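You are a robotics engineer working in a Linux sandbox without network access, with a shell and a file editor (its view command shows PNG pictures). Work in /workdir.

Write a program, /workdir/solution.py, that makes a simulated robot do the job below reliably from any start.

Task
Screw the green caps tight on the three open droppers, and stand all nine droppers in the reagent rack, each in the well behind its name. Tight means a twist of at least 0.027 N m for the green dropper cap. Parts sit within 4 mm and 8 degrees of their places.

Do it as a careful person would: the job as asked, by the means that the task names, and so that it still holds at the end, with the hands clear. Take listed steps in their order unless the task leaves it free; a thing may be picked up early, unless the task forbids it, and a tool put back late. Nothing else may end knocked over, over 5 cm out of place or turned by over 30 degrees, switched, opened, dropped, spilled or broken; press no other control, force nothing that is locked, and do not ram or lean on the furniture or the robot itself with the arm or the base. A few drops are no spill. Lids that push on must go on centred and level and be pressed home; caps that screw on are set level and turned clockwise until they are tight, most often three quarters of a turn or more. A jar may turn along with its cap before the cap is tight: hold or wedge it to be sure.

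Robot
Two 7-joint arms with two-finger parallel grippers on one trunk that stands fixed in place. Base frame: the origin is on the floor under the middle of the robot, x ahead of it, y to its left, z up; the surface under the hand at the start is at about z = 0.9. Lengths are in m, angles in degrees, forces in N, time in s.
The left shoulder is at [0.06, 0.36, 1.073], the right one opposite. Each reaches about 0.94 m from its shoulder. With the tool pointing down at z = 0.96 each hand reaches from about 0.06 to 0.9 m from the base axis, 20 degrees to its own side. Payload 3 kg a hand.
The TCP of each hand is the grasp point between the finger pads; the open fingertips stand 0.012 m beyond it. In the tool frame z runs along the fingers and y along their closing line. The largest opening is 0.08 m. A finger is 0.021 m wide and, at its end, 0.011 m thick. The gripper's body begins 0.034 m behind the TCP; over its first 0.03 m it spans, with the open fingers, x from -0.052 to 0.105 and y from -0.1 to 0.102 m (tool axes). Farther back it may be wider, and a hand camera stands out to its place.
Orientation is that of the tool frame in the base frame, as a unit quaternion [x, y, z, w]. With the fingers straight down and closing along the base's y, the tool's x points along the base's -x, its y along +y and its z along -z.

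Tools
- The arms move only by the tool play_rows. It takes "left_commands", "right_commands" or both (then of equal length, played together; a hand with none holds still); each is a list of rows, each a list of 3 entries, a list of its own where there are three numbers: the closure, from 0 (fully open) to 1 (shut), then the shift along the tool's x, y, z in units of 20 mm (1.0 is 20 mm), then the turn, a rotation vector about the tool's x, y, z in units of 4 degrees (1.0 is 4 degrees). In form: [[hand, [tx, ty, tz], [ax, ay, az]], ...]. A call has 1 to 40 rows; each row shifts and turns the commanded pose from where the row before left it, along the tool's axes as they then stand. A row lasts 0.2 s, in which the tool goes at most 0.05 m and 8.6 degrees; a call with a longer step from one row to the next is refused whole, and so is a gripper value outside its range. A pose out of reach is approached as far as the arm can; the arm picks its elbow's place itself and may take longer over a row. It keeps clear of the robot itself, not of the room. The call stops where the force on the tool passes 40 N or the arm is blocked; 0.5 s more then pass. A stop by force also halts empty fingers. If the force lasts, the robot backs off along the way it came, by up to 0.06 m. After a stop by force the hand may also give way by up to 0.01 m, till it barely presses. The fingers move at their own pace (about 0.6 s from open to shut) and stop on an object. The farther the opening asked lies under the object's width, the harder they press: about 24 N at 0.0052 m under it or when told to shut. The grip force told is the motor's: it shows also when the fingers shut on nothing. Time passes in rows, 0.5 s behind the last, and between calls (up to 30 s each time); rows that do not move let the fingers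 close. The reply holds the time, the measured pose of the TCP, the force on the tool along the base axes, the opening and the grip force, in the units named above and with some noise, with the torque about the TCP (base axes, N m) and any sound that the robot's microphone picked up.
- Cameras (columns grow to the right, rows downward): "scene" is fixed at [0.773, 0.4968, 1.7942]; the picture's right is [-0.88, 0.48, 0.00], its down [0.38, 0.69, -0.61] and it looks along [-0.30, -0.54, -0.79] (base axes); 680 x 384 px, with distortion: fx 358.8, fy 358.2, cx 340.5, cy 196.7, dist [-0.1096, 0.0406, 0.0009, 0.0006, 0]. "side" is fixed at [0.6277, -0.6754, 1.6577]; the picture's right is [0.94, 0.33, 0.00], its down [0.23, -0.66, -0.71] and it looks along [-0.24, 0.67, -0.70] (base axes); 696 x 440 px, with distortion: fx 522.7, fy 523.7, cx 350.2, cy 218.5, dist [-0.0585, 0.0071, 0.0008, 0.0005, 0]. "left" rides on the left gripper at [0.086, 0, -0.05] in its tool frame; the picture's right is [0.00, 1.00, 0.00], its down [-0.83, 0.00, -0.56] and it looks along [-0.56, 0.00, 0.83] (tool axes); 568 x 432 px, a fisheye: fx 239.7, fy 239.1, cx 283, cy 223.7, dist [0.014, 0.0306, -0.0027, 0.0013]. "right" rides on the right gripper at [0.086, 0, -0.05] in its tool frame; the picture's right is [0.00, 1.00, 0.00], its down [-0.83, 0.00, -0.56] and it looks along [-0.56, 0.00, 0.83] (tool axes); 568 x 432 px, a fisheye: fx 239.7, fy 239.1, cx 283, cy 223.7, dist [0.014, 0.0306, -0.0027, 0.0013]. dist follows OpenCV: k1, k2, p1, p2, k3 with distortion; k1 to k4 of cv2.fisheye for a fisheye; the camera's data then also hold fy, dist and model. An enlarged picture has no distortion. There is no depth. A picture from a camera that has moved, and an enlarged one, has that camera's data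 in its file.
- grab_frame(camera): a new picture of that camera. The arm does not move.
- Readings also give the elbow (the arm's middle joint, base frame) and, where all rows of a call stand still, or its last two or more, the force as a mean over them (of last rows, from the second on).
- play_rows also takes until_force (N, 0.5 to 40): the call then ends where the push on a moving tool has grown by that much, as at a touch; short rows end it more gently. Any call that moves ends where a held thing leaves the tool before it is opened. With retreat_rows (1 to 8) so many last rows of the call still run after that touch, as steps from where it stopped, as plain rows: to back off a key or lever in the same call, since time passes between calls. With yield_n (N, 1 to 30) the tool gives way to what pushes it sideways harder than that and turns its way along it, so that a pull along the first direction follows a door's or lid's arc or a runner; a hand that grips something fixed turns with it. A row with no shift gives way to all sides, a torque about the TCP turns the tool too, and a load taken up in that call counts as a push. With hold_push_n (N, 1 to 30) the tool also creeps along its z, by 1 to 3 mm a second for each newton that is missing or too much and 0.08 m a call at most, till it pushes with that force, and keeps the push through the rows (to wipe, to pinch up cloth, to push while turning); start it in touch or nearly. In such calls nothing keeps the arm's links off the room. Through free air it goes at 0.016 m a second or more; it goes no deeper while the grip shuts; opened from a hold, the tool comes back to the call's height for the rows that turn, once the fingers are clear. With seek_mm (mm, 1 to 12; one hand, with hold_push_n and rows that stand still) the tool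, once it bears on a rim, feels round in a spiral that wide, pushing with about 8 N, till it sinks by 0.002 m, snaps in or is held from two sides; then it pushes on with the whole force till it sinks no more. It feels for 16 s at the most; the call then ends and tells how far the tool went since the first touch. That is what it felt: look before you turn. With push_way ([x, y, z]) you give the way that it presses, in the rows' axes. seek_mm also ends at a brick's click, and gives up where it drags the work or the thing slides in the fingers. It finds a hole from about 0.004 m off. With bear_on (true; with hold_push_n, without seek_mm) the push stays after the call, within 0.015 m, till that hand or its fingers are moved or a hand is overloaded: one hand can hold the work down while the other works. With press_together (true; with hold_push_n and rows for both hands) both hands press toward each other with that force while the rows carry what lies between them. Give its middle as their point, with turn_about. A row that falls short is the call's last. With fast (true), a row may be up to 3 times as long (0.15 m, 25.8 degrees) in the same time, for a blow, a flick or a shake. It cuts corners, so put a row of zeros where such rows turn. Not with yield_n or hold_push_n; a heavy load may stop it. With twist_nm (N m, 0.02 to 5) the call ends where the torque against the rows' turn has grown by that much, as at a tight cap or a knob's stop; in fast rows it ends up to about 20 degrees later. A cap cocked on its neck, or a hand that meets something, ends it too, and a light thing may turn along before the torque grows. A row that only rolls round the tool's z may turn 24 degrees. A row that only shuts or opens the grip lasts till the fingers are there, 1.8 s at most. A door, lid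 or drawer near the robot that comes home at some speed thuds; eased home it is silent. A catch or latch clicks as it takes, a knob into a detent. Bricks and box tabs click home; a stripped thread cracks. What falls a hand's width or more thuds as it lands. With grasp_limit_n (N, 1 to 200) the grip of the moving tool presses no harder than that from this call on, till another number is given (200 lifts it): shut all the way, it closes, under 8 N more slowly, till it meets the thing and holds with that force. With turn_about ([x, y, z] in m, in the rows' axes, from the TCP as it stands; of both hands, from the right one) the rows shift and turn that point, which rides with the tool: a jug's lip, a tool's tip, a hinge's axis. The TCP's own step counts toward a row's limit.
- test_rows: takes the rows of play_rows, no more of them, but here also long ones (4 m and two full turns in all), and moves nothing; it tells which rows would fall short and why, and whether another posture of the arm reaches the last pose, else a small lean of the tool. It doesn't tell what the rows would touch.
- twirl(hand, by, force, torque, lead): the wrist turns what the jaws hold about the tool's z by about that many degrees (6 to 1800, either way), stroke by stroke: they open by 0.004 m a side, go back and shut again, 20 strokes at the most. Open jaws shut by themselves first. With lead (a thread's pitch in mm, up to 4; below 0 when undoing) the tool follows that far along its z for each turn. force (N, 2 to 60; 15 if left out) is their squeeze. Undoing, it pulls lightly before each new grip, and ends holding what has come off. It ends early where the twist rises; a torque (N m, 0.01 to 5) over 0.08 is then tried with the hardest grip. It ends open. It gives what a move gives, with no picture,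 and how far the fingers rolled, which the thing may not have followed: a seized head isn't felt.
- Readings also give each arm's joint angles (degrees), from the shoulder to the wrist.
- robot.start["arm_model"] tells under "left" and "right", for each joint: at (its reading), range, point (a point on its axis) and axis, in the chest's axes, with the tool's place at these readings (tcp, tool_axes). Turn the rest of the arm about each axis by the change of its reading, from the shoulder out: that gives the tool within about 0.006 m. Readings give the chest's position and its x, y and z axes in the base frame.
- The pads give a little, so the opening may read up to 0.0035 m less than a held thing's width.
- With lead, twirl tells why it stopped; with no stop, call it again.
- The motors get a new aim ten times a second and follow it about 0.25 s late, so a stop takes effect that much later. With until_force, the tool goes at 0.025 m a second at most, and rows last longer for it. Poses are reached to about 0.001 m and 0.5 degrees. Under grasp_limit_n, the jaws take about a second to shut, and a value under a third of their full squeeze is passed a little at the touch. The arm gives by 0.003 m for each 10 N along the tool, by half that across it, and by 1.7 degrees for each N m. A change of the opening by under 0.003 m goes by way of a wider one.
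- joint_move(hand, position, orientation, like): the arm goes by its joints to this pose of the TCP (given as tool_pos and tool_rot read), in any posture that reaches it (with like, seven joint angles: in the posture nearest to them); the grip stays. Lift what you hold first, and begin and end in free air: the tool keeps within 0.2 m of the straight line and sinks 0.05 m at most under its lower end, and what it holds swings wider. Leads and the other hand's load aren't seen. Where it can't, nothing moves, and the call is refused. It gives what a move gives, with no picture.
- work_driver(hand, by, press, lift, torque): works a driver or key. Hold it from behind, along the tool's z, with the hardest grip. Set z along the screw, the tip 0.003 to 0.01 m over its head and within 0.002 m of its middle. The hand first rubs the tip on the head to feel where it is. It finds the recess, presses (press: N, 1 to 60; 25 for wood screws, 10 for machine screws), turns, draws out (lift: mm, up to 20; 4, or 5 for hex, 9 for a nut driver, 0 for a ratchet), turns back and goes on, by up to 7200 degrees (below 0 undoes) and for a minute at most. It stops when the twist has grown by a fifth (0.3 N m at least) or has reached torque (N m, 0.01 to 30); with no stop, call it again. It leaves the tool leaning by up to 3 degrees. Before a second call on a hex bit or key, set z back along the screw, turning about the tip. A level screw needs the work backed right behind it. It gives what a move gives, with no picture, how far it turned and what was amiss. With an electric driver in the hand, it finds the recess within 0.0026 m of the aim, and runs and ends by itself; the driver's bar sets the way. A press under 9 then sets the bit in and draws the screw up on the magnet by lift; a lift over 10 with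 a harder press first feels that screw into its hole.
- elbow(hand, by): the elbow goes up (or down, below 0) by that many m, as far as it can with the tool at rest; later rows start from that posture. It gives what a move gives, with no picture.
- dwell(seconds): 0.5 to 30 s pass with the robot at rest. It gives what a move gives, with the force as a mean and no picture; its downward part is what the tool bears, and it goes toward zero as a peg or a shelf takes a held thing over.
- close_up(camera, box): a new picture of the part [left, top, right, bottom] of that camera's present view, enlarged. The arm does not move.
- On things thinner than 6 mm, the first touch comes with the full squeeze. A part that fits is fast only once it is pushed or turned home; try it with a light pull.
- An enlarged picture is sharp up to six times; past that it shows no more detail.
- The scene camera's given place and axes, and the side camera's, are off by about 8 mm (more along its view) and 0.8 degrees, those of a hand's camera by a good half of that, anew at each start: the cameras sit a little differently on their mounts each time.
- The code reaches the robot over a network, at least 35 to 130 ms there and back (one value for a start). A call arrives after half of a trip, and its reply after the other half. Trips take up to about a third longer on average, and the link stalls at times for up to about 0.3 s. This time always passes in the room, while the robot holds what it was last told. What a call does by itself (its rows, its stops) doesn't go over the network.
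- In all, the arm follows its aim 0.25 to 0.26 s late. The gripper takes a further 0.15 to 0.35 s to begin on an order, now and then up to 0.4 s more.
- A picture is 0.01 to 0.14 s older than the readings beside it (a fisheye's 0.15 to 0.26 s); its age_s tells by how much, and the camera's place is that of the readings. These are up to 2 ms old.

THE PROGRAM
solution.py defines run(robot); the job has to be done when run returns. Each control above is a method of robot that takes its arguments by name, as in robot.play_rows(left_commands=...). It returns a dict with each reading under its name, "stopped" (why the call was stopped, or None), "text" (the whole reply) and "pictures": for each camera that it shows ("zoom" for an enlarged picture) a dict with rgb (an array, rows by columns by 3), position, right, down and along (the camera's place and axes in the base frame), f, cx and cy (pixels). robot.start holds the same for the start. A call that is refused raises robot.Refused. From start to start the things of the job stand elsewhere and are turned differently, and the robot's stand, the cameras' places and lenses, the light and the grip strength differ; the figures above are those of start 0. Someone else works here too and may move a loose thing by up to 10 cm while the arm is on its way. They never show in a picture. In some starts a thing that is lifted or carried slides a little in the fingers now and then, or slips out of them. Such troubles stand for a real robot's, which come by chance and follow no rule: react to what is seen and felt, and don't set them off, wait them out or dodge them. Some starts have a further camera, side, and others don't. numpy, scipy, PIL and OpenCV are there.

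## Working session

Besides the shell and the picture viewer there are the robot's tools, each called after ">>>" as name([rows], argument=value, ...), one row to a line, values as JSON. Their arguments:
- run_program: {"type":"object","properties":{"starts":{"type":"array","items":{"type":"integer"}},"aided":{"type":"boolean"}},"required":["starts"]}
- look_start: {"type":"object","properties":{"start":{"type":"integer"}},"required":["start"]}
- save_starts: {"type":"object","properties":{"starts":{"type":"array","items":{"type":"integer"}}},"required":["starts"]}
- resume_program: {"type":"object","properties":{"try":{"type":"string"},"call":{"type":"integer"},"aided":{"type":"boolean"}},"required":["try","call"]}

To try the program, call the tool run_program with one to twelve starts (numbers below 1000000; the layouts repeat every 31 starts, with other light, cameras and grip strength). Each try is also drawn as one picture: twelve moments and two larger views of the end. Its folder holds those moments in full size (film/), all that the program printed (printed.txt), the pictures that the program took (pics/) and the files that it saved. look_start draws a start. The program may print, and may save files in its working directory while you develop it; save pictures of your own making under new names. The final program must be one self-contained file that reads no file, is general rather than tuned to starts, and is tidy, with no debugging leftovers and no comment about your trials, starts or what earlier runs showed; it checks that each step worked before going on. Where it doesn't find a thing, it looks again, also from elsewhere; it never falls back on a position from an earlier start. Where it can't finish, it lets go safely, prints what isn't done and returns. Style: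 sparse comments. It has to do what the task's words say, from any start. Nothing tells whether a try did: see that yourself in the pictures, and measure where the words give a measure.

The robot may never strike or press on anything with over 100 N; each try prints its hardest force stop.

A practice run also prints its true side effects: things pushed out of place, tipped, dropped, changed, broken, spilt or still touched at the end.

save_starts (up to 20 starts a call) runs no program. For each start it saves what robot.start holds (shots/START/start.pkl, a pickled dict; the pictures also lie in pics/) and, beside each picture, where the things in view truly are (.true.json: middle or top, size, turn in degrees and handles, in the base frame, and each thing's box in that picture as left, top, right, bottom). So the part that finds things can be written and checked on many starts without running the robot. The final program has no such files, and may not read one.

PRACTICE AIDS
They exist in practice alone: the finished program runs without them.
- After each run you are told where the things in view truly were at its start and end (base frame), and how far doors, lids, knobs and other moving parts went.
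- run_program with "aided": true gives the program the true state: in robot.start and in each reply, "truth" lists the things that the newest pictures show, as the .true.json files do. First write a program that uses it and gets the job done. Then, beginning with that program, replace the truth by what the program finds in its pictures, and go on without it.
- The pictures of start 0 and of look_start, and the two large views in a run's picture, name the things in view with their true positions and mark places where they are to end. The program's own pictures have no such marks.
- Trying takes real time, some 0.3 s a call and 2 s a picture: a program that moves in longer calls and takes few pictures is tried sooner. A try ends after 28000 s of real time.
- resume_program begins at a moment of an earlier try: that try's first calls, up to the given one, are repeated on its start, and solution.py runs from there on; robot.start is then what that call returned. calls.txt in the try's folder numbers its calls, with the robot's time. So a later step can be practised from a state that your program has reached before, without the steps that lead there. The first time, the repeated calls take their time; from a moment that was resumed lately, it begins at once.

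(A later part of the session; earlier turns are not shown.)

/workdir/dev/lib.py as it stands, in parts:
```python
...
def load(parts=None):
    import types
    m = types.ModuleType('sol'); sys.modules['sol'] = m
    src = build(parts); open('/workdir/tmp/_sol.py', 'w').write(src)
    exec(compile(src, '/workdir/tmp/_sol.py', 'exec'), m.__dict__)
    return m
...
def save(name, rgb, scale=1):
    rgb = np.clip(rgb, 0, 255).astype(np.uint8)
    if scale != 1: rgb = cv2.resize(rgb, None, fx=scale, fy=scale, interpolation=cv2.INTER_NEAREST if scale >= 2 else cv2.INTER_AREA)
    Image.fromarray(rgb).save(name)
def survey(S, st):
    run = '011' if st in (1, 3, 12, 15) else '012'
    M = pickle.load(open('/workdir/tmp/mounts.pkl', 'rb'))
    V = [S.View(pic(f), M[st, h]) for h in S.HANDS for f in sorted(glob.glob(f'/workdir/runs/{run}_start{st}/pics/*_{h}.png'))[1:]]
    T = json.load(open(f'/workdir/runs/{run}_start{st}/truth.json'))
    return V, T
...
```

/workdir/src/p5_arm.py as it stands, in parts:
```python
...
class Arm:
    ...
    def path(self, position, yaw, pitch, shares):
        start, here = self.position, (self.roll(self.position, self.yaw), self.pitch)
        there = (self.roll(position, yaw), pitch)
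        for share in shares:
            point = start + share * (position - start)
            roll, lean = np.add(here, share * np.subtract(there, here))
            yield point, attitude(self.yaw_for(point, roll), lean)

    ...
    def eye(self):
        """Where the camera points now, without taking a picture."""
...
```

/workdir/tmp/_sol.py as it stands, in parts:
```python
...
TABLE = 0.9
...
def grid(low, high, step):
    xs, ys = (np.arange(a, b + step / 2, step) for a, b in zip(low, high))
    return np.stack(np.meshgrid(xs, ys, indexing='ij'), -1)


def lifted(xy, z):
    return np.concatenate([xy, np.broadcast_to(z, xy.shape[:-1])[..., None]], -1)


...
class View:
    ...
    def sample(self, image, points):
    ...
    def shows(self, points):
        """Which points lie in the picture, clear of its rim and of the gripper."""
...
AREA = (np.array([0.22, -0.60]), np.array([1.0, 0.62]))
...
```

View /workdir/start0/pics/000_scene.png

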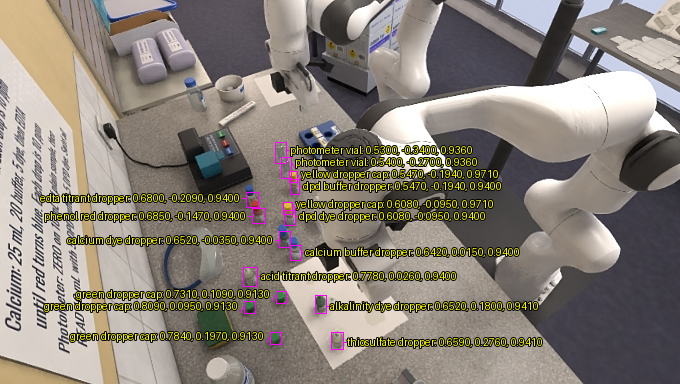

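```bash
cd /workdir; python3 dev/t6.py 27; python3 - <<'E'
import json
T=json.load(open('/workdir/runs/012_start27/truth.json'))
for t in T: print({k:v for k,v in t.items() if k in('name','centre','size','yaw','tilt','foot_top_z')})
E
ls runs/012_start27/pics; cat dev/t9.py | head -60
```

```text
9.760940074920654
13.205574989318848
thiosulfate dropper [0.9, 0.981] 0.985 0.93 0.78
alkalinity dye dropper [0.901, 0.982] 0.985 1.0 1.0
acid titrant dropper [0.901, 0.982] 0.98 1.0 0.8
dpd buffer dropper [0.9, 0.981] 0.995 0.99 1.0
dpd dye dropper [0.9, 0.981] 1.0 0.97 1.0
phenol red dropper [0.9, 0.981] 1.005 1.0 1.0
calcium buffer dropper [0.9, 0.981] 1.0 0.94 1.0
calcium dye dropper [0.9, 0.981] 1.145 1.0 1.0
edta titrant dropper [0.9, 0.981] 1.01 1.0 1.0
green dropper cap [0.9, 0.927] 0.945 0.73 0.0
green dropper cap [0.9, 0.927] 0.94 0.71 0.15
green dropper cap [0.9, 0.927] 0.94 0.74 0.12
reagent rack [0.9, 0.93] 1.145 1.0 1.0
photometer vial [0.9, 0.972] 1.005 0.96 0.56
photometer vial [0.9, 0.972] 0.98 0.79 0.62
chlorine comparator [0.9, 0.994] 1.02 1.0 1.0
pH comparator [0.9, 0.994] 1.095 0.94 0.96
zero button None 1.145 1.0 1.0
photometer lid None 1.145 1.0 1.0
{'name': 'thiosulfate dropper', 'centre': [0.61, 0.314, 0.94], 'size': [0.026, 0.026, 0.081], 'yaw': -154.0, 'tilt': 0, 'foot_top_z': [0.9, 0.981]}
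{'name': 'alkalinity dye dropper', 'centre': [0.721, 0.132, 0.941], 'size': [0.026, 0.026, 0.081], 'yaw': 128.0, 'tilt': 0, 'foot_top_z': [0.901, 0.982]}
{'name': 'acid titrant dropper', 'centre': [0.693, 0.048, 0.941], 'size': [0.026, 0.026, 0.081], 'yaw': -84.0, 'tilt': 0, 'foot_top_z': [0.901, 0.982]}
{'name': 'dpd buffer dropper', 'centre': [0.649, -0.071, 0.94], 'size': [0.026, 0.026, 0.081], 'yaw': -48.0, 'tilt': 0, 'foot_top_z': [0.9, 0.981]}
{'name': 'dpd dye dropper', 'centre': [0.572, -0.168, 0.94], 'size': [0.026, 0.026, 0.081], 'yaw': -92.0, 'tilt': 0, 'foot_top_z': [0.9, 0.981]}
{'name': 'phenol red dropper', 'centre': [0.742, -0.193, 0.94], 'size': [0.026, 0.026, 0.081], 'yaw': -76.0, 'tilt': 0, 'foot_top_z': [0.9, 0.981]}
{'name': 'calcium buffer dropper', 'centre': [0.712, -0.057, 0.94], 'size': [0.026, 0.026, 0.081], 'yaw': -125.0, 'tilt': 0, 'foot_top_z': [0.9, 0.981]}
{'name': 'calcium dye dropper', 'centre': [0.83, -0.261, 0.94], 'size': [0.026, 0.026, 0.081], 'yaw': -4.0, 'tilt': 0, 'foot_top_z': [0.9, 0.981]}
{'name': 'edta titrant dropper', 'centre': [0.785, -0.313, 0.94], 'size': [0.026, 0.026, 0.081], 'yaw': -136.0, 'tilt': 0, 'foot_top_z': [0.9, 0.981]}
{'name': 'green dropper cap', 'centre': [0.793, 0.229, 0.913], 'size': [0.021, 0.021, 0.027], 'yaw': -102.0, 'tilt': 0, 'foot_top_z': [0.9, 0.927]}
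{'name': 'green dropper cap', 'centre': [0.85, -0.037, 0.913], 'size': [0.021, 0.021, 0.027], 'yaw': -98.0, 'tilt': 0, 'foot_top_z': [0.9, 0.927]}
{'name': 'green dropper cap', 'centre': [0.792, 0.108, 0.913], 'size': [0.021, 0.021, 0.027], 'yaw': -66.0, 'tilt': 0, 'foot_top_z': [0.9, 0.927]}
{'name': 'reagent rack', 'centre': [0.418, -0.31, 0.915], 'size': [0.292, 0.132, 0.03], 'yaw': -90.0, 'tilt': 0, 'foot_top_z': [0.9, 0.93]}
{'name': 'photometer vial', 'centre': [0.58, -0.39, 0.936], 'size': [0.025, 0.025, 0.072], 'yaw': -90.0, 'tilt': 0, 'foot_top_z': [0.9, 0.972]}
{'name': 'photometer vial', 'centre': [0.59, -0.32, 0.936], 'size': [0.025, 0.025, 0.072], 'yaw': -90.0, 'tilt': 0, 'foot_top_z': [0.9, 0.972]}
{'name': 'yellow dropper cap', 'centre': [0.572, -0.168, 0.971], 'size': [0.021, 0.021, 0.027], 'yaw': -92.0, 'tilt': 0, 'foot_top_z': [0.958, 0.985]}
{'name': 'chlorine comparator', 'centre': [0.578, -0.096, 0.947], 'size': [0.068, 0.038, 0.094], 'yaw': -96.0, 'tilt': 0, 'foot_top_z': [0.9, 0.994]}
{'name': 'pH comparator', 'centre': [0.622, 0.394, 0.947], 'size': [0.068, 0.038, 0.094], 'yaw': -82.0, 'tilt': 0, 'foot_top_z': [0.9, 0.994]}
{'name': 'yellow dropper cap', 'centre': [0.649, -0.071, 0.971], 'size': [0.021, 0.021, 0.027], 'yaw': -48.0, 'tilt': 0, 'foot_top_z': [0.958, 0.985]}
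{'name': 'pool sample bottle cap', 'centre': [0.72, 0.53, 1.023], 'size': [0.039, 0.039, 0.016], 'yaw': -84.0, 'tilt': 0, 'foot_top_z': [1.015, 1.031]}
{'name': 'spa sample bottle cap', 'centre': [0.8, 0.41, 1.023], 'size': [0.039, 0.039, 0.016], 'yaw': -84.0, 'tilt': 0, 'foot_top_z': [1.015, 1.031]}
{'name': 'blue dropper cap', 'centre': [0.712, -0.057, 0.971], 'size': [0.021, 0.021, 0.027], 'yaw': -125.0, 'tilt': 0, 'foot_top_z': [0.958, 0.985]}
{'name': 'zero button', 'centre': [0.73, -0.452, 0.966]}
{'name': 'photometer lid', 'centre': [0.801, -0.41, 0.991]}
{'name': 'blue dropper cap', 'centre': [0.785, -0.313, 0.971], 'size': [0.021, 0.021, 0.027], 'yaw': -136.0, 'tilt': 0, 'foot_top_z': [0.958, 0.985]}
{'name': 'distilled water bottle cap', 'centre': [0.95, 0.32, 1.068], 'size': [0.039, 0.039, 0.016], 'yaw': -82.0, 'tilt': 0, 'foot_top_z': [1.06, 1.076]}
{'name': 'blue dropper cap', 'centre': [0.83, -0.261, 0.971], 'size': [0.021, 0.021, 0.027], 'yaw': -4.0, 'tilt': 0, 'foot_top_z': [0.958, 0.985]}
000_left.json
000_left.png
000_right.json
000_right.png
000_scene.json
000_scene.png
000_side.json
000_side.png
002_left.json
002_left.png
003_right.json
003_right.png
006_left.json
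006_left.png
007_right.json
007_right.png
009_left.json
009_left.png
010_right.json
010_right.png
013_left.json
013_left.png
014_right.json
014_right.png
016_left.json
016_left.png
017_right.json
017_right.png
020_left.json
020_left.png
021_right.json
021_right.png
023_left.json
023_left.png
024_right.json
024_right.png
027_left.json
027_left.png
028_right.json
028_right.png
030_left.json
030_left.png
031_right.json
031_right.png
038_zoom.json
038_zoom.png
043_zoom.json
043_zoom.png
051_zoom.json
051_zoom.png
056_zoom.json
056_zoom.png
061_zoom.json
061_zoom.png
066_zoom.json
066_zoom.png
from lib import *
S = load(['p0','p1','p2','p3','p5'])
M=pickle.load(open('/workdir/tmp/mounts.pkl','rb')); Z=pickle.load(open('/workdir/tmp/zooms.pkl','rb'))
CAP=[('side',.0106,.060,.0106,.082),('near',.0106,.0578),('far',.0103,.0843)]
LAB=[('side',.0136,.008,.0136,.036),('near',.0136,.0412),('near',.0136,.0355),('side',.012,.040,.012,.048)]
exec(sys.argv[1] if len(sys.argv)>1 else '')
XY=[(0.004,0,0),(0,0.004,0)]
rs=np.arange(0.001,0.015,0.0001); hs=np.arange(0,0.09,0.0002)
acc={'c':[], 'o':[]}; E={'c':[], 'o':[],'l':[]}
for st,t,p,h in Z:
    v=S.View(p,M[st,h]); c=S.at(t['centre'],0.9)
    op=t['name'].split()[0] in('thiosulfate','acid','alkalinity')
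    if op: c[2]=(t['foot_top_z'][0]-0.9)*0.8+0.9
    b,a,s=S.fit([v],LAB if op else CAP,c,shifts=XY)
    f=S.unit((v.eye-c)[:2]); e=(b-c)[:2]*1000
    E['o' if op else 'c'].append([e@f,e@[-f[1],f[0]]])
    if not op:
        e=(S.fit([v],LAB,c,shifts=XY)[0]-b)[:2]*1000; E['l'].append([e@f,e@[-f[1],f[0]]])
    c=b
    g=S.slopes(v,1.2); out=[]
    for kind in('near','far','side'):
        base=S.outline(v,[(kind,0.01,0.04)] if kind!='side' else [('side',.01,.039,.01,.041)],c,S.UP)
        rad=(base-c)*[1,1,0]/0.01; dz=(base-c-[0,0,0.04])*[0,0,1]
        moved=c+rs[None,:,None,None,None]*rad+hs[:,None,None,None,None]*S.UP+dz
        out.append(S.edge_strength(v,g,base,moved).mean(-1))
    acc['o' if op else 'c'].append(np.hstack(out))
for k in E: print(k,np.mean(E[k],0).round(2),np.std(E[k],0).round(2), np.round(E[k],1).T.tolist())
im=np.hstack([np.mean(acc[k],0) for k in 'co'])
from scipy.signal import find_peaks
for nm,col,r in (('c near',0,.0106),('c far',1,.0103),('c near',0,.0136),('o near',3,.0136),('o near',3,.008),('o far',4,.008),('o far',4,.002),('o near',3,.012)):
    pr=im[:,col*len(rs)+int(round((r-.001)/.0001))]; i,_=find_peaks(pr,prominence=0.03); print(nm,r,[(round(hs[k]*1000,1).item(),pr[k].round(2).item()) for k in i])
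for nm,col in (('c',2),('o',5)):
  for hh in (.01,.02,.03,.045,.06,.064,.07,.075,.078,.08):
    pr=im[int(hh/.0002),col*len(rs):(col+1)*len(rs)]; i,_=find_peaks(pr,prominence=0.04); print(nm,'side',hh,[(round(rs[k]*1000,1).item(),pr[k].round(2).item()) for k in i if hh>.04 or rs[k]>.011])
im=cv2.resize(np.clip(im*600,0,255)[::-1],None,fx=2,fy=2).astype(np.uint8); im=cv2.cvtColor(im,cv2.COLOR_GRAY2RGB)
for mm in range(0,90,5): cv2.putText(im,str(mm),(0,int(900-mm*10)),0,0.4,(255,255,0)); cv2.line(im,(0,900-mm*10),(12,900-mm*10),(255,255,0))
save('/workdir/tmp/a.png',im)
```

View /workdir/tmp/a.png

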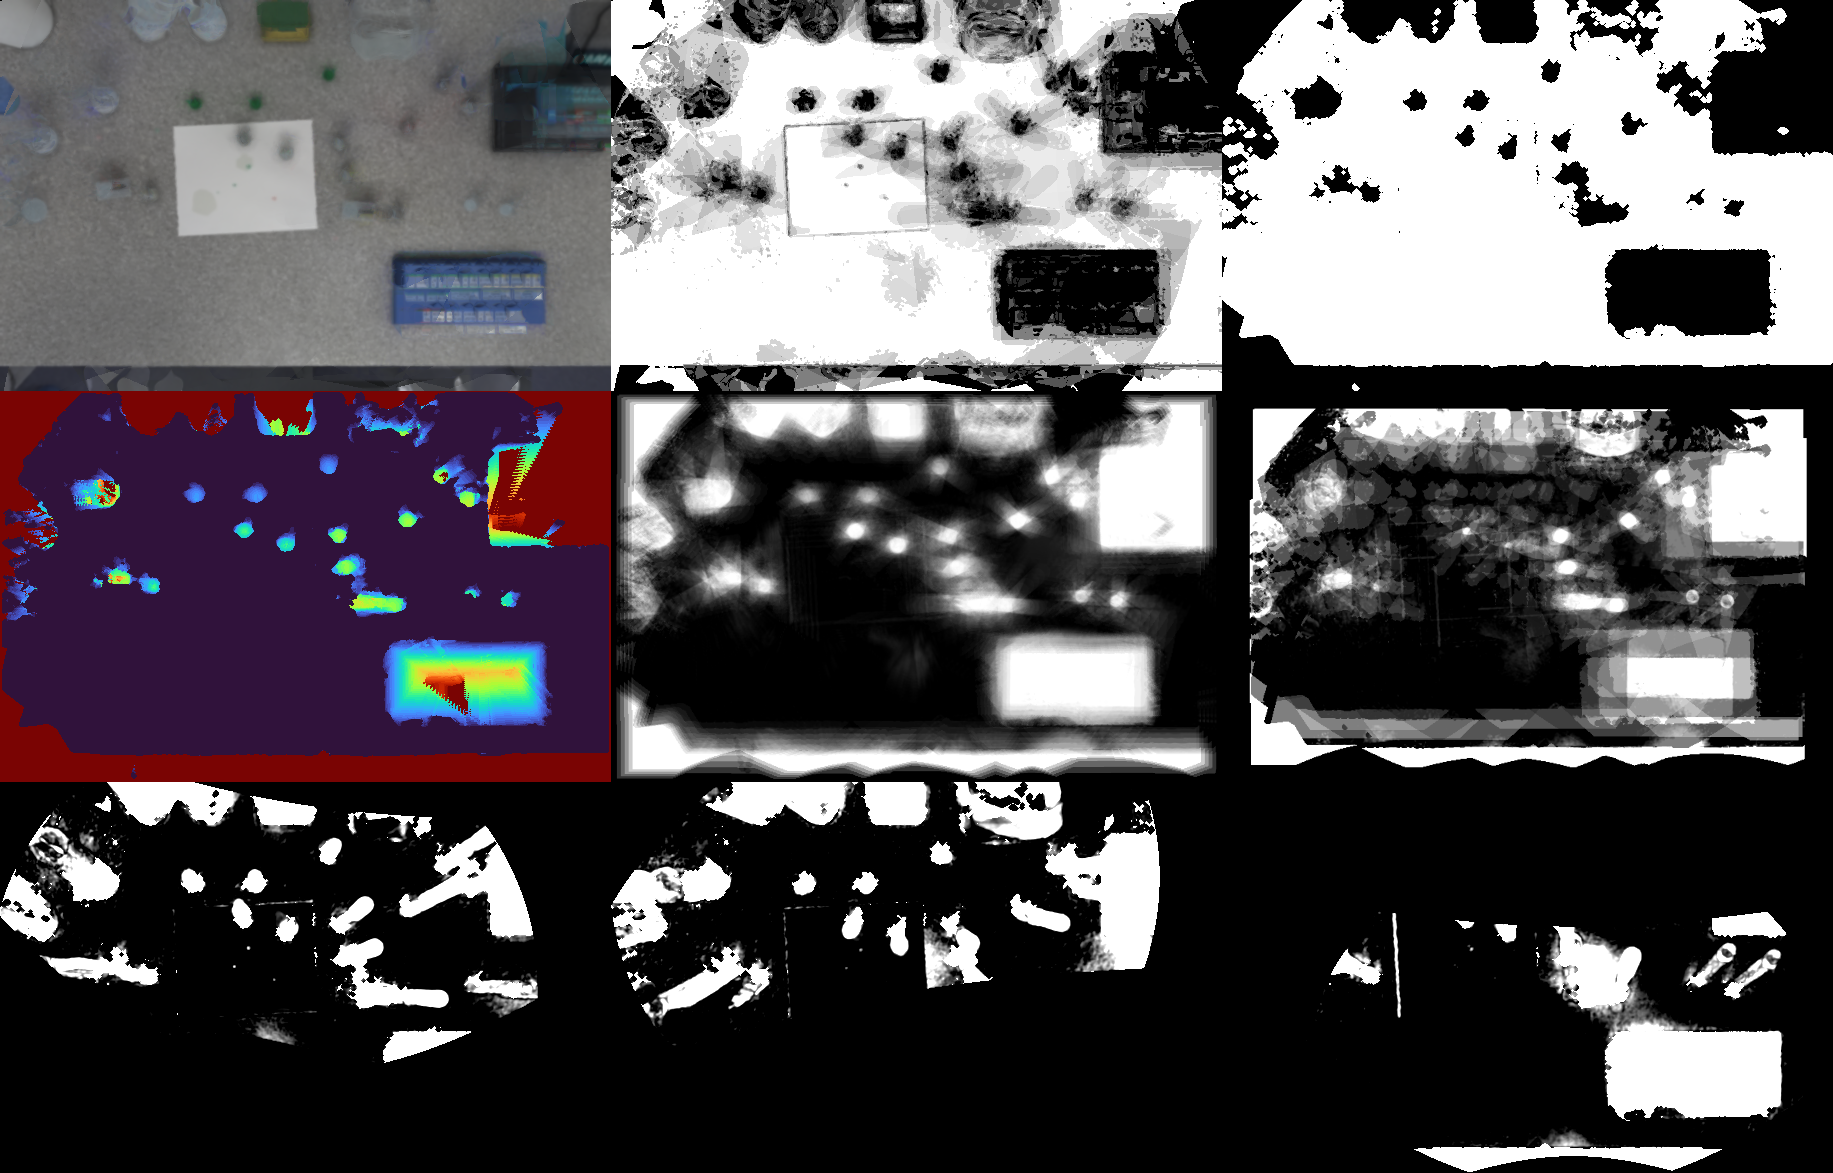

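```bash
cd /workdir; python3 - <<'E'
import sys; sys.path.insert(0,'dev')
from lib import *
fs=sorted(glob.glob('runs/012_start27/pics/*_left.png'))[1:]+sorted(glob.glob('runs/012_start27/pics/*_right.png'))[1:]
ims=[cv2.resize(np.array(Image.open(f).convert('RGB')),None,fx=0.6,fy=0.6,interpolation=cv2.INTER_AREA) for f in fs]
save('tmp/b.png',np.vstack([np.hstack(ims[i:i+5] if len(ims[i:i+5])==5 else ims[i:i+5]+[ims[0]*0]*(5-len(ims[i:i+5]))) for i in range(0,18,5)]))
E
```

```text
(no output)
```

View /workdir/tmp/b.png

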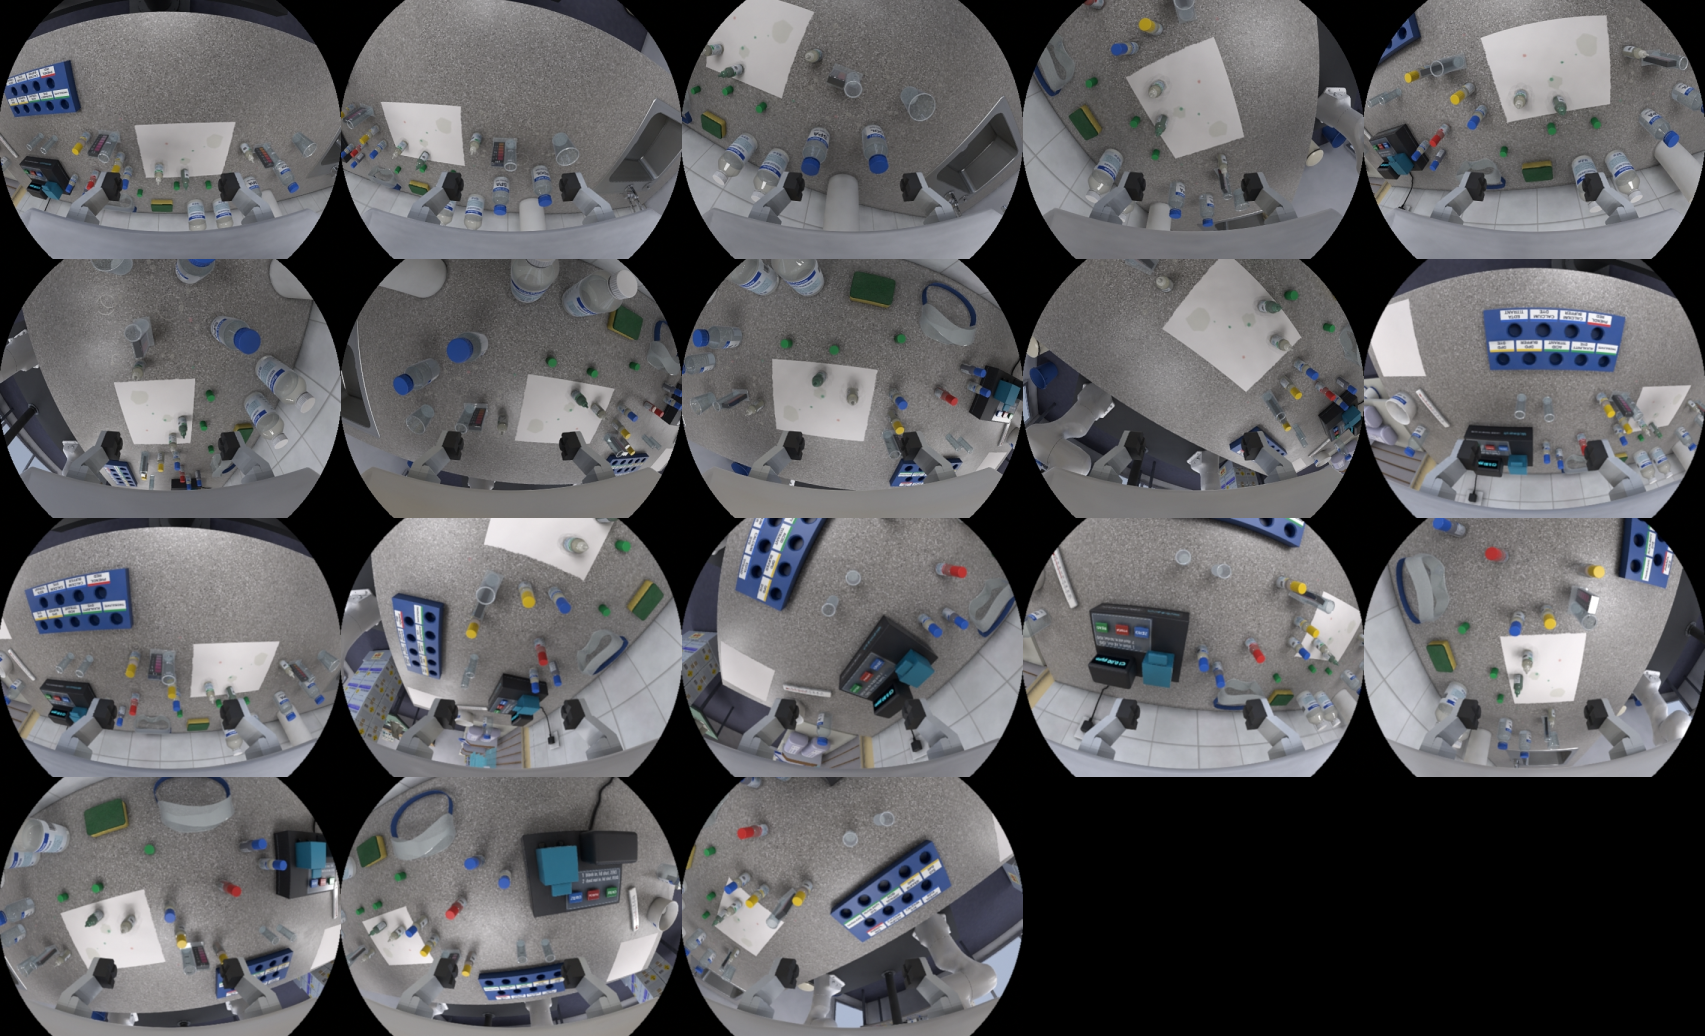

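```bash
cd /workdir; cat > src/p4_scene.py <<'E'


CELL = 0.002
CELLS = grid(*AREA, CELL)
HUES = {'green': (-0.68, 0.74, -0.06), 'yellow': (0.47, 0.34, -0.81),
        'blue': (-0.68, -0.04, 0.73), 'red': (0.82, -0.39, -0.42)}


def blur(image, sigma):
    return cv2.GaussianBlur(image.astype(np.float32), (0, 0), sigma)


def local_mean(image, weights, sigma):
    def smooth(part):
        small = cv2.resize(part.astype(np.float32), None, fx=0.25, fy=0.25, interpolation=cv2.INTER_AREA)
        return cv2.resize(blur(small, sigma / 4), part.shape[1::-1])
    return smooth(np.nan_to_num(image) * weights[..., None]) / (smooth(weights)[..., None] + 1e-4)


def median(stack):
    """The median along the first axis of all that isn't NaN."""
    count = (~np.isnan(stack)).sum(0, keepdims=True)
    ordered = np.sort(stack, 0)
    return sum(np.take_along_axis(ordered, k, 0)[0] for k in ((count - 1) // 2, count // 2)) / 2


def chroma(tones):
    return tones - tones.mean(-1, keepdims=True)


def hue_strength(tones, colour):
    """How strongly each tone has just that colour."""
    along = chroma(tones) @ np.float32(HUES[colour])
    return along * (along > 0.95 * np.linalg.norm(chroma(tones), axis=-1))


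def cell_of(xy):
    index = np.clip(np.round((np.asarray(xy)[..., :2] - AREA[0]) / CELL), 0, np.array(CELLS.shape[:2]) - 1).astype(int)
    return index[..., 0], index[..., 1]


def peaks(image, least, apart):
    tops = (image == ndimage.maximum_filter(image, int(2 * apart / CELL) + 1)) & (image > least)
    labels, count = ndimage.label(tops, np.ones((3, 3)))
    return [AREA[0] + CELL * np.array(c) for c in ndimage.center_of_mass(tops, labels, range(1, count + 1))]


def large(mask, area):
    labels = ndimage.label(mask)[0]
    return mask & (np.bincount(labels.ravel())[labels] * CELL ** 2 > area)


class Survey:
    """What many views tell together: where the counter is bare, and how high things stand on it."""

    def __init__(self, views):
        self.views = views
        ground = lifted(CELLS, TABLE)
        self.seen = np.array([view.shows(ground) & (np.linalg.norm(CELLS - view.eye[:2], axis=-1) < 0.55) for view in views])
        self.tones = np.array([blur(np.log(view.sample(blur(view.rgb, 0.5), ground) + 8), 0.8) for view in views])
        self.tones[~self.seen] = np.nan
        for tones, seen in zip(self.tones, self.seen):
            tones -= np.median(tones[seen][::7], 0)
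        for _ in range(2):
            plan = median(self.tones)
            for tones, seen in zip(self.tones, self.seen):
                tones -= np.median((tones - plan)[seen][::7], 0)
                tones -= local_mean(tones - plan, abs(tones - plan).max(-1) < 0.15, 20)
        self.plan = plan = np.nan_to_num(median(self.tones))
        change = np.nan_to_num(self.tones - plan)
        change = np.array([blur(np.minimum(abs(c.mean(-1)) + 2 * abs(chroma(c)).max(-1), 0.4), 0.7) for c in change])
        count = self.seen.sum(0)
        steady = (((change < 0.07) & self.seen).sum(0) > 0.35 * count) & (count >= 3)
        flat = steady & (abs(chroma(plan)).max(-1) < 0.12)
        light = (plan - local_mean(plan, flat & (abs(plan.mean(-1)) < 0.25), 40)).mean(-1)
        self.paper = large(flat & (light > 0.25), 0.01)
        self.bare = flat & (light < 0.16) & (light > -0.45)
        open_ground = ndimage.binary_opening(self.bare | (flat & ndimage.binary_dilation(self.paper, iterations=3)), iterations=2)
        self.free = (change < 0.08) & self.seen & open_ground
        self.filled = np.where(open_ground, np.clip((change - 0.05) / 0.1, 0, 1), 1) * self.seen
        levels = np.arange(TABLE + 0.005, 1.12, 0.005)
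        solid = [self.count(self.free, z) < np.maximum(1.5, 0.25 * self.count(self.seen, z)) for z in levels]
        self.heights = TABLE + 0.005 * np.cumprod(solid, 0).sum(0)

    def count(self, marks, z):
        """Sums what the views have marked on the counter along their rays through the level z."""
        total = 0
        for view, mark in zip(self.views, marks):
            scale = (view.eye[2] - TABLE) / (view.eye[2] - z)
            i, j = (view.eye[:2] - AREA[0]) / CELL * (1 - scale)
            total = total + cv2.warpAffine(mark.astype(np.float32), np.array([[scale, 0, j], [0, scale, i]]),
                                           mark.shape[1::-1], flags=cv2.INTER_LINEAR | cv2.WARP_INVERSE_MAP)
        return total

    def share(self, marks, z):
        return self.count(marks, z) / np.maximum(self.count(self.seen, z), 2)
E
cat > dev/t20.py <<'E'
from lib import *
S = load()
from scipy import ndimage
rows=[]
for st in map(int,sys.argv[1:]):
    V,T=survey(S,st)
    t0=time.time(); s=S.Survey(V); print(time.time()-t0)
    t0=time.time()
    zs=np.arange(0.905,1.12,0.005)
    tn=np.nan_to_num(s.tones); sq=(tn**2).sum(-1)
    top=np.full(s.heights.shape,0.9)
    for z in zs:
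        n=np.maximum(s.count(s.seen,z),1e-3); m=s.count(tn,z)/n[...,None]; var=s.count(sq,z)/n-(m**2).sum(-1)
        ok=(S.blur(np.sqrt(np.maximum(var,0)),1.5)<0.45)&(z<=s.heights+1e-6)
        top[ok]=z
    print(time.time()-t0)
    f=lambda a:(np.repeat(a[...,None],3,-1)*255.)[::-1,::-1]
    hc=lambda H:cv2.applyColorMap((np.clip((H-0.9)/0.2,0,1)*255).astype(np.uint8),cv2.COLORMAP_TURBO)[::-1,::-1,::-1]
    pl=(np.exp(s.plan)*110); pl[~s.bare&~s.paper]*=[1,.6,.6]
    rows.append(np.hstack([pl[::-1,::-1],hc(s.heights),hc(top)]))
save('/workdir/tmp/a.png',np.vstack(rows))
E
python3 dev/t20.py 27 0 9
```

```text
8.6478853225708
5.320845603942871
8.435052156448364
5.256090879440308
6.9038918018341064
5.226266384124756
```

View /workdir/tmp/a.png

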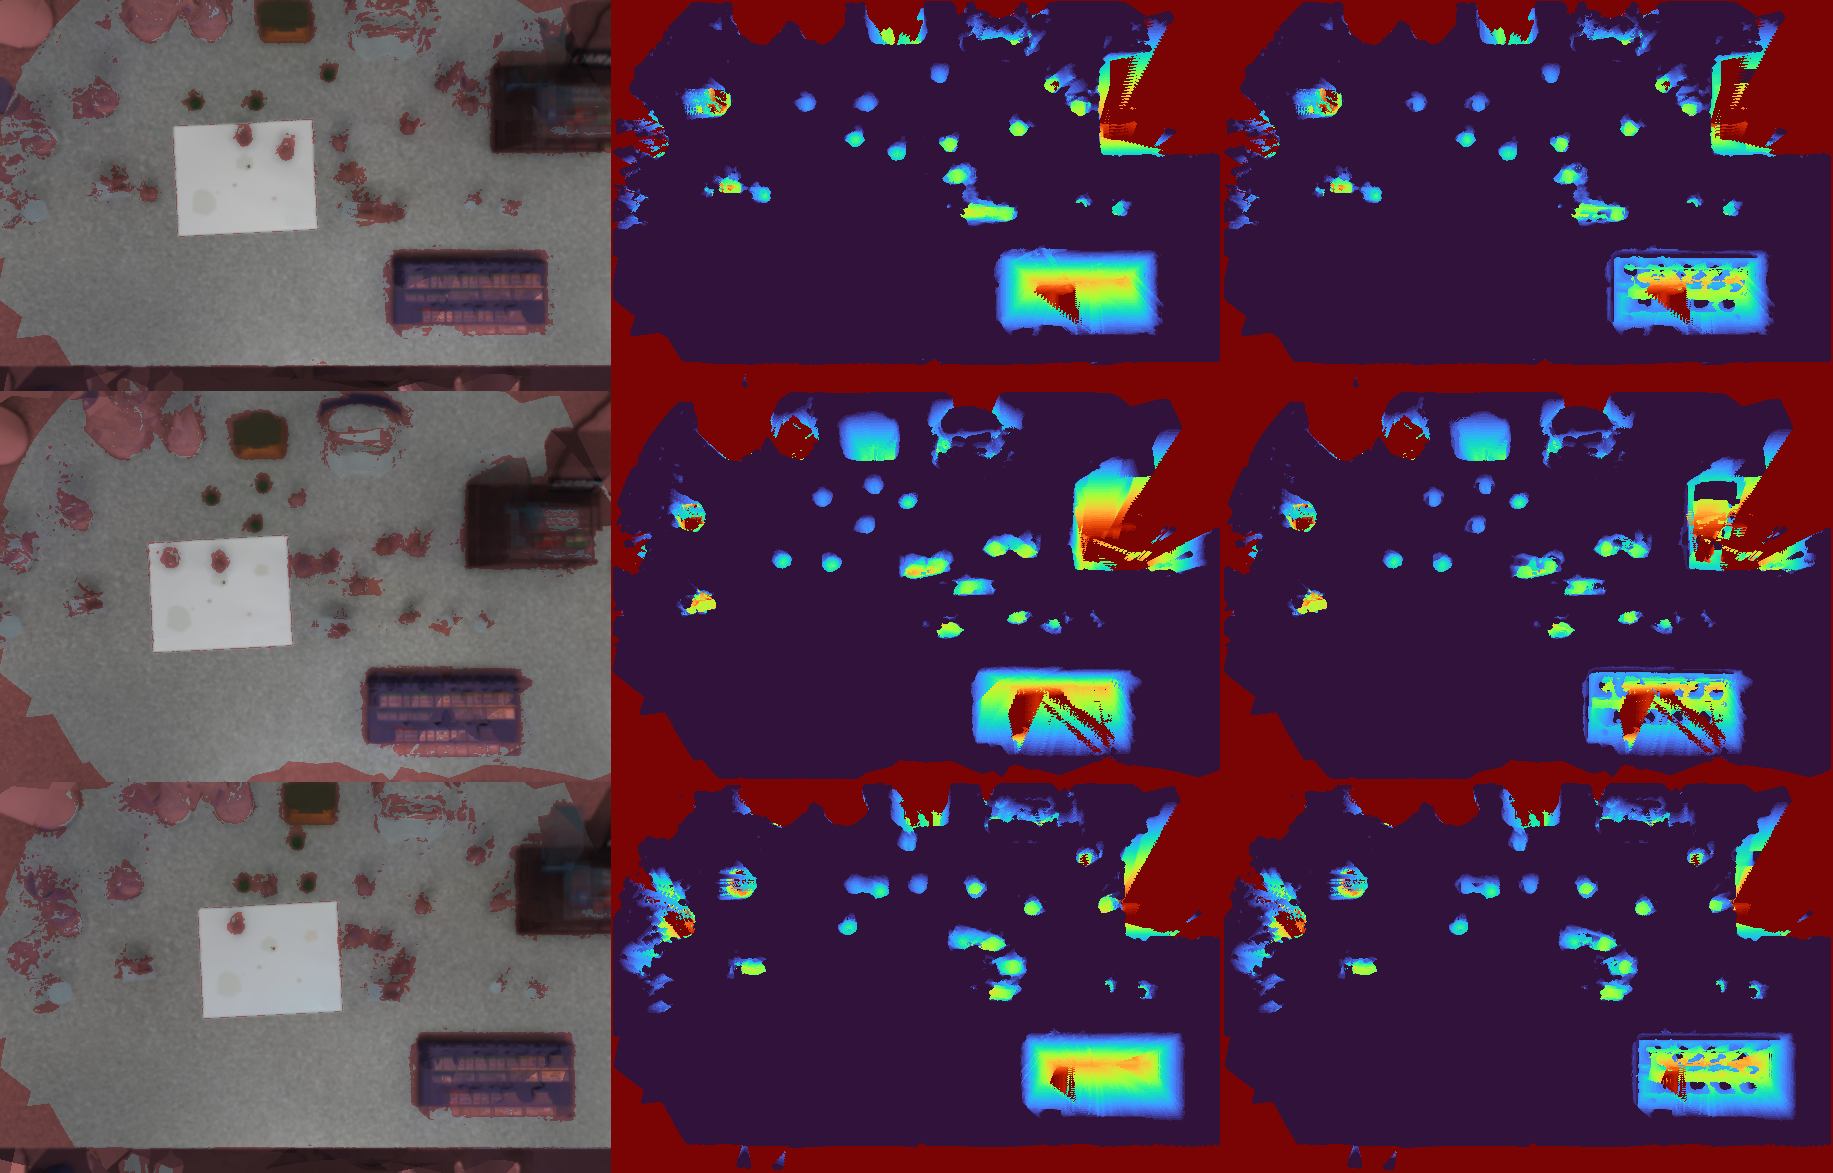

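```bash
cd /workdir; cat > dev/t20.py <<'E'
from lib import *
S = load()
from scipy import ndimage
rows=[]
for st in map(int,sys.argv[1:]):
    V,T=survey(S,st)
    t0=time.time(); s=S.Survey(V); print(time.time()-t0)
    zs=np.arange(0.905,1.12,0.005)
    Fi=np.array([s.count(s.filled,z) for z in zs]); N=np.array([s.count(s.seen,z) for z in zs])
    def H(thr):
        c=np.cumsum((Fi-thr*N+0.01)/np.maximum(N,2),0)
        return np.where(c.max(0)>0.3,zs[c.argmax(0)],0.9)
    def hc(H):
        im=np.ascontiguousarray(cv2.applyColorMap((np.clip((H-0.9)/0.2,0,1)*255).astype(np.uint8),cv2.COLORMAP_TURBO)[:,:,::-1])
        for t in T:
            if 'size' in t and ('vial' in t['name'] or 'compar' in t['name']):
                i,j=(np.array(t['centre'][:2])-S.AREA[0])/0.002
                p=cv2.boxPoints(((j,i),(t['size'][0]/.002,t['size'][1]/.002),90-t['yaw'])); cv2.polylines(im,[p.round().astype(np.int32)],True,(255,255,255))
        return im[::-1,::-1]
    rows.append(np.hstack([hc(H(t)) for t in (0.55,0.65,0.75)]))
save('/workdir/tmp/a.png',np.vstack(rows))
E
python3 dev/t20.py 27 0 9
```

```text
8.177132844924927
7.736293315887451
8.495657920837402
```

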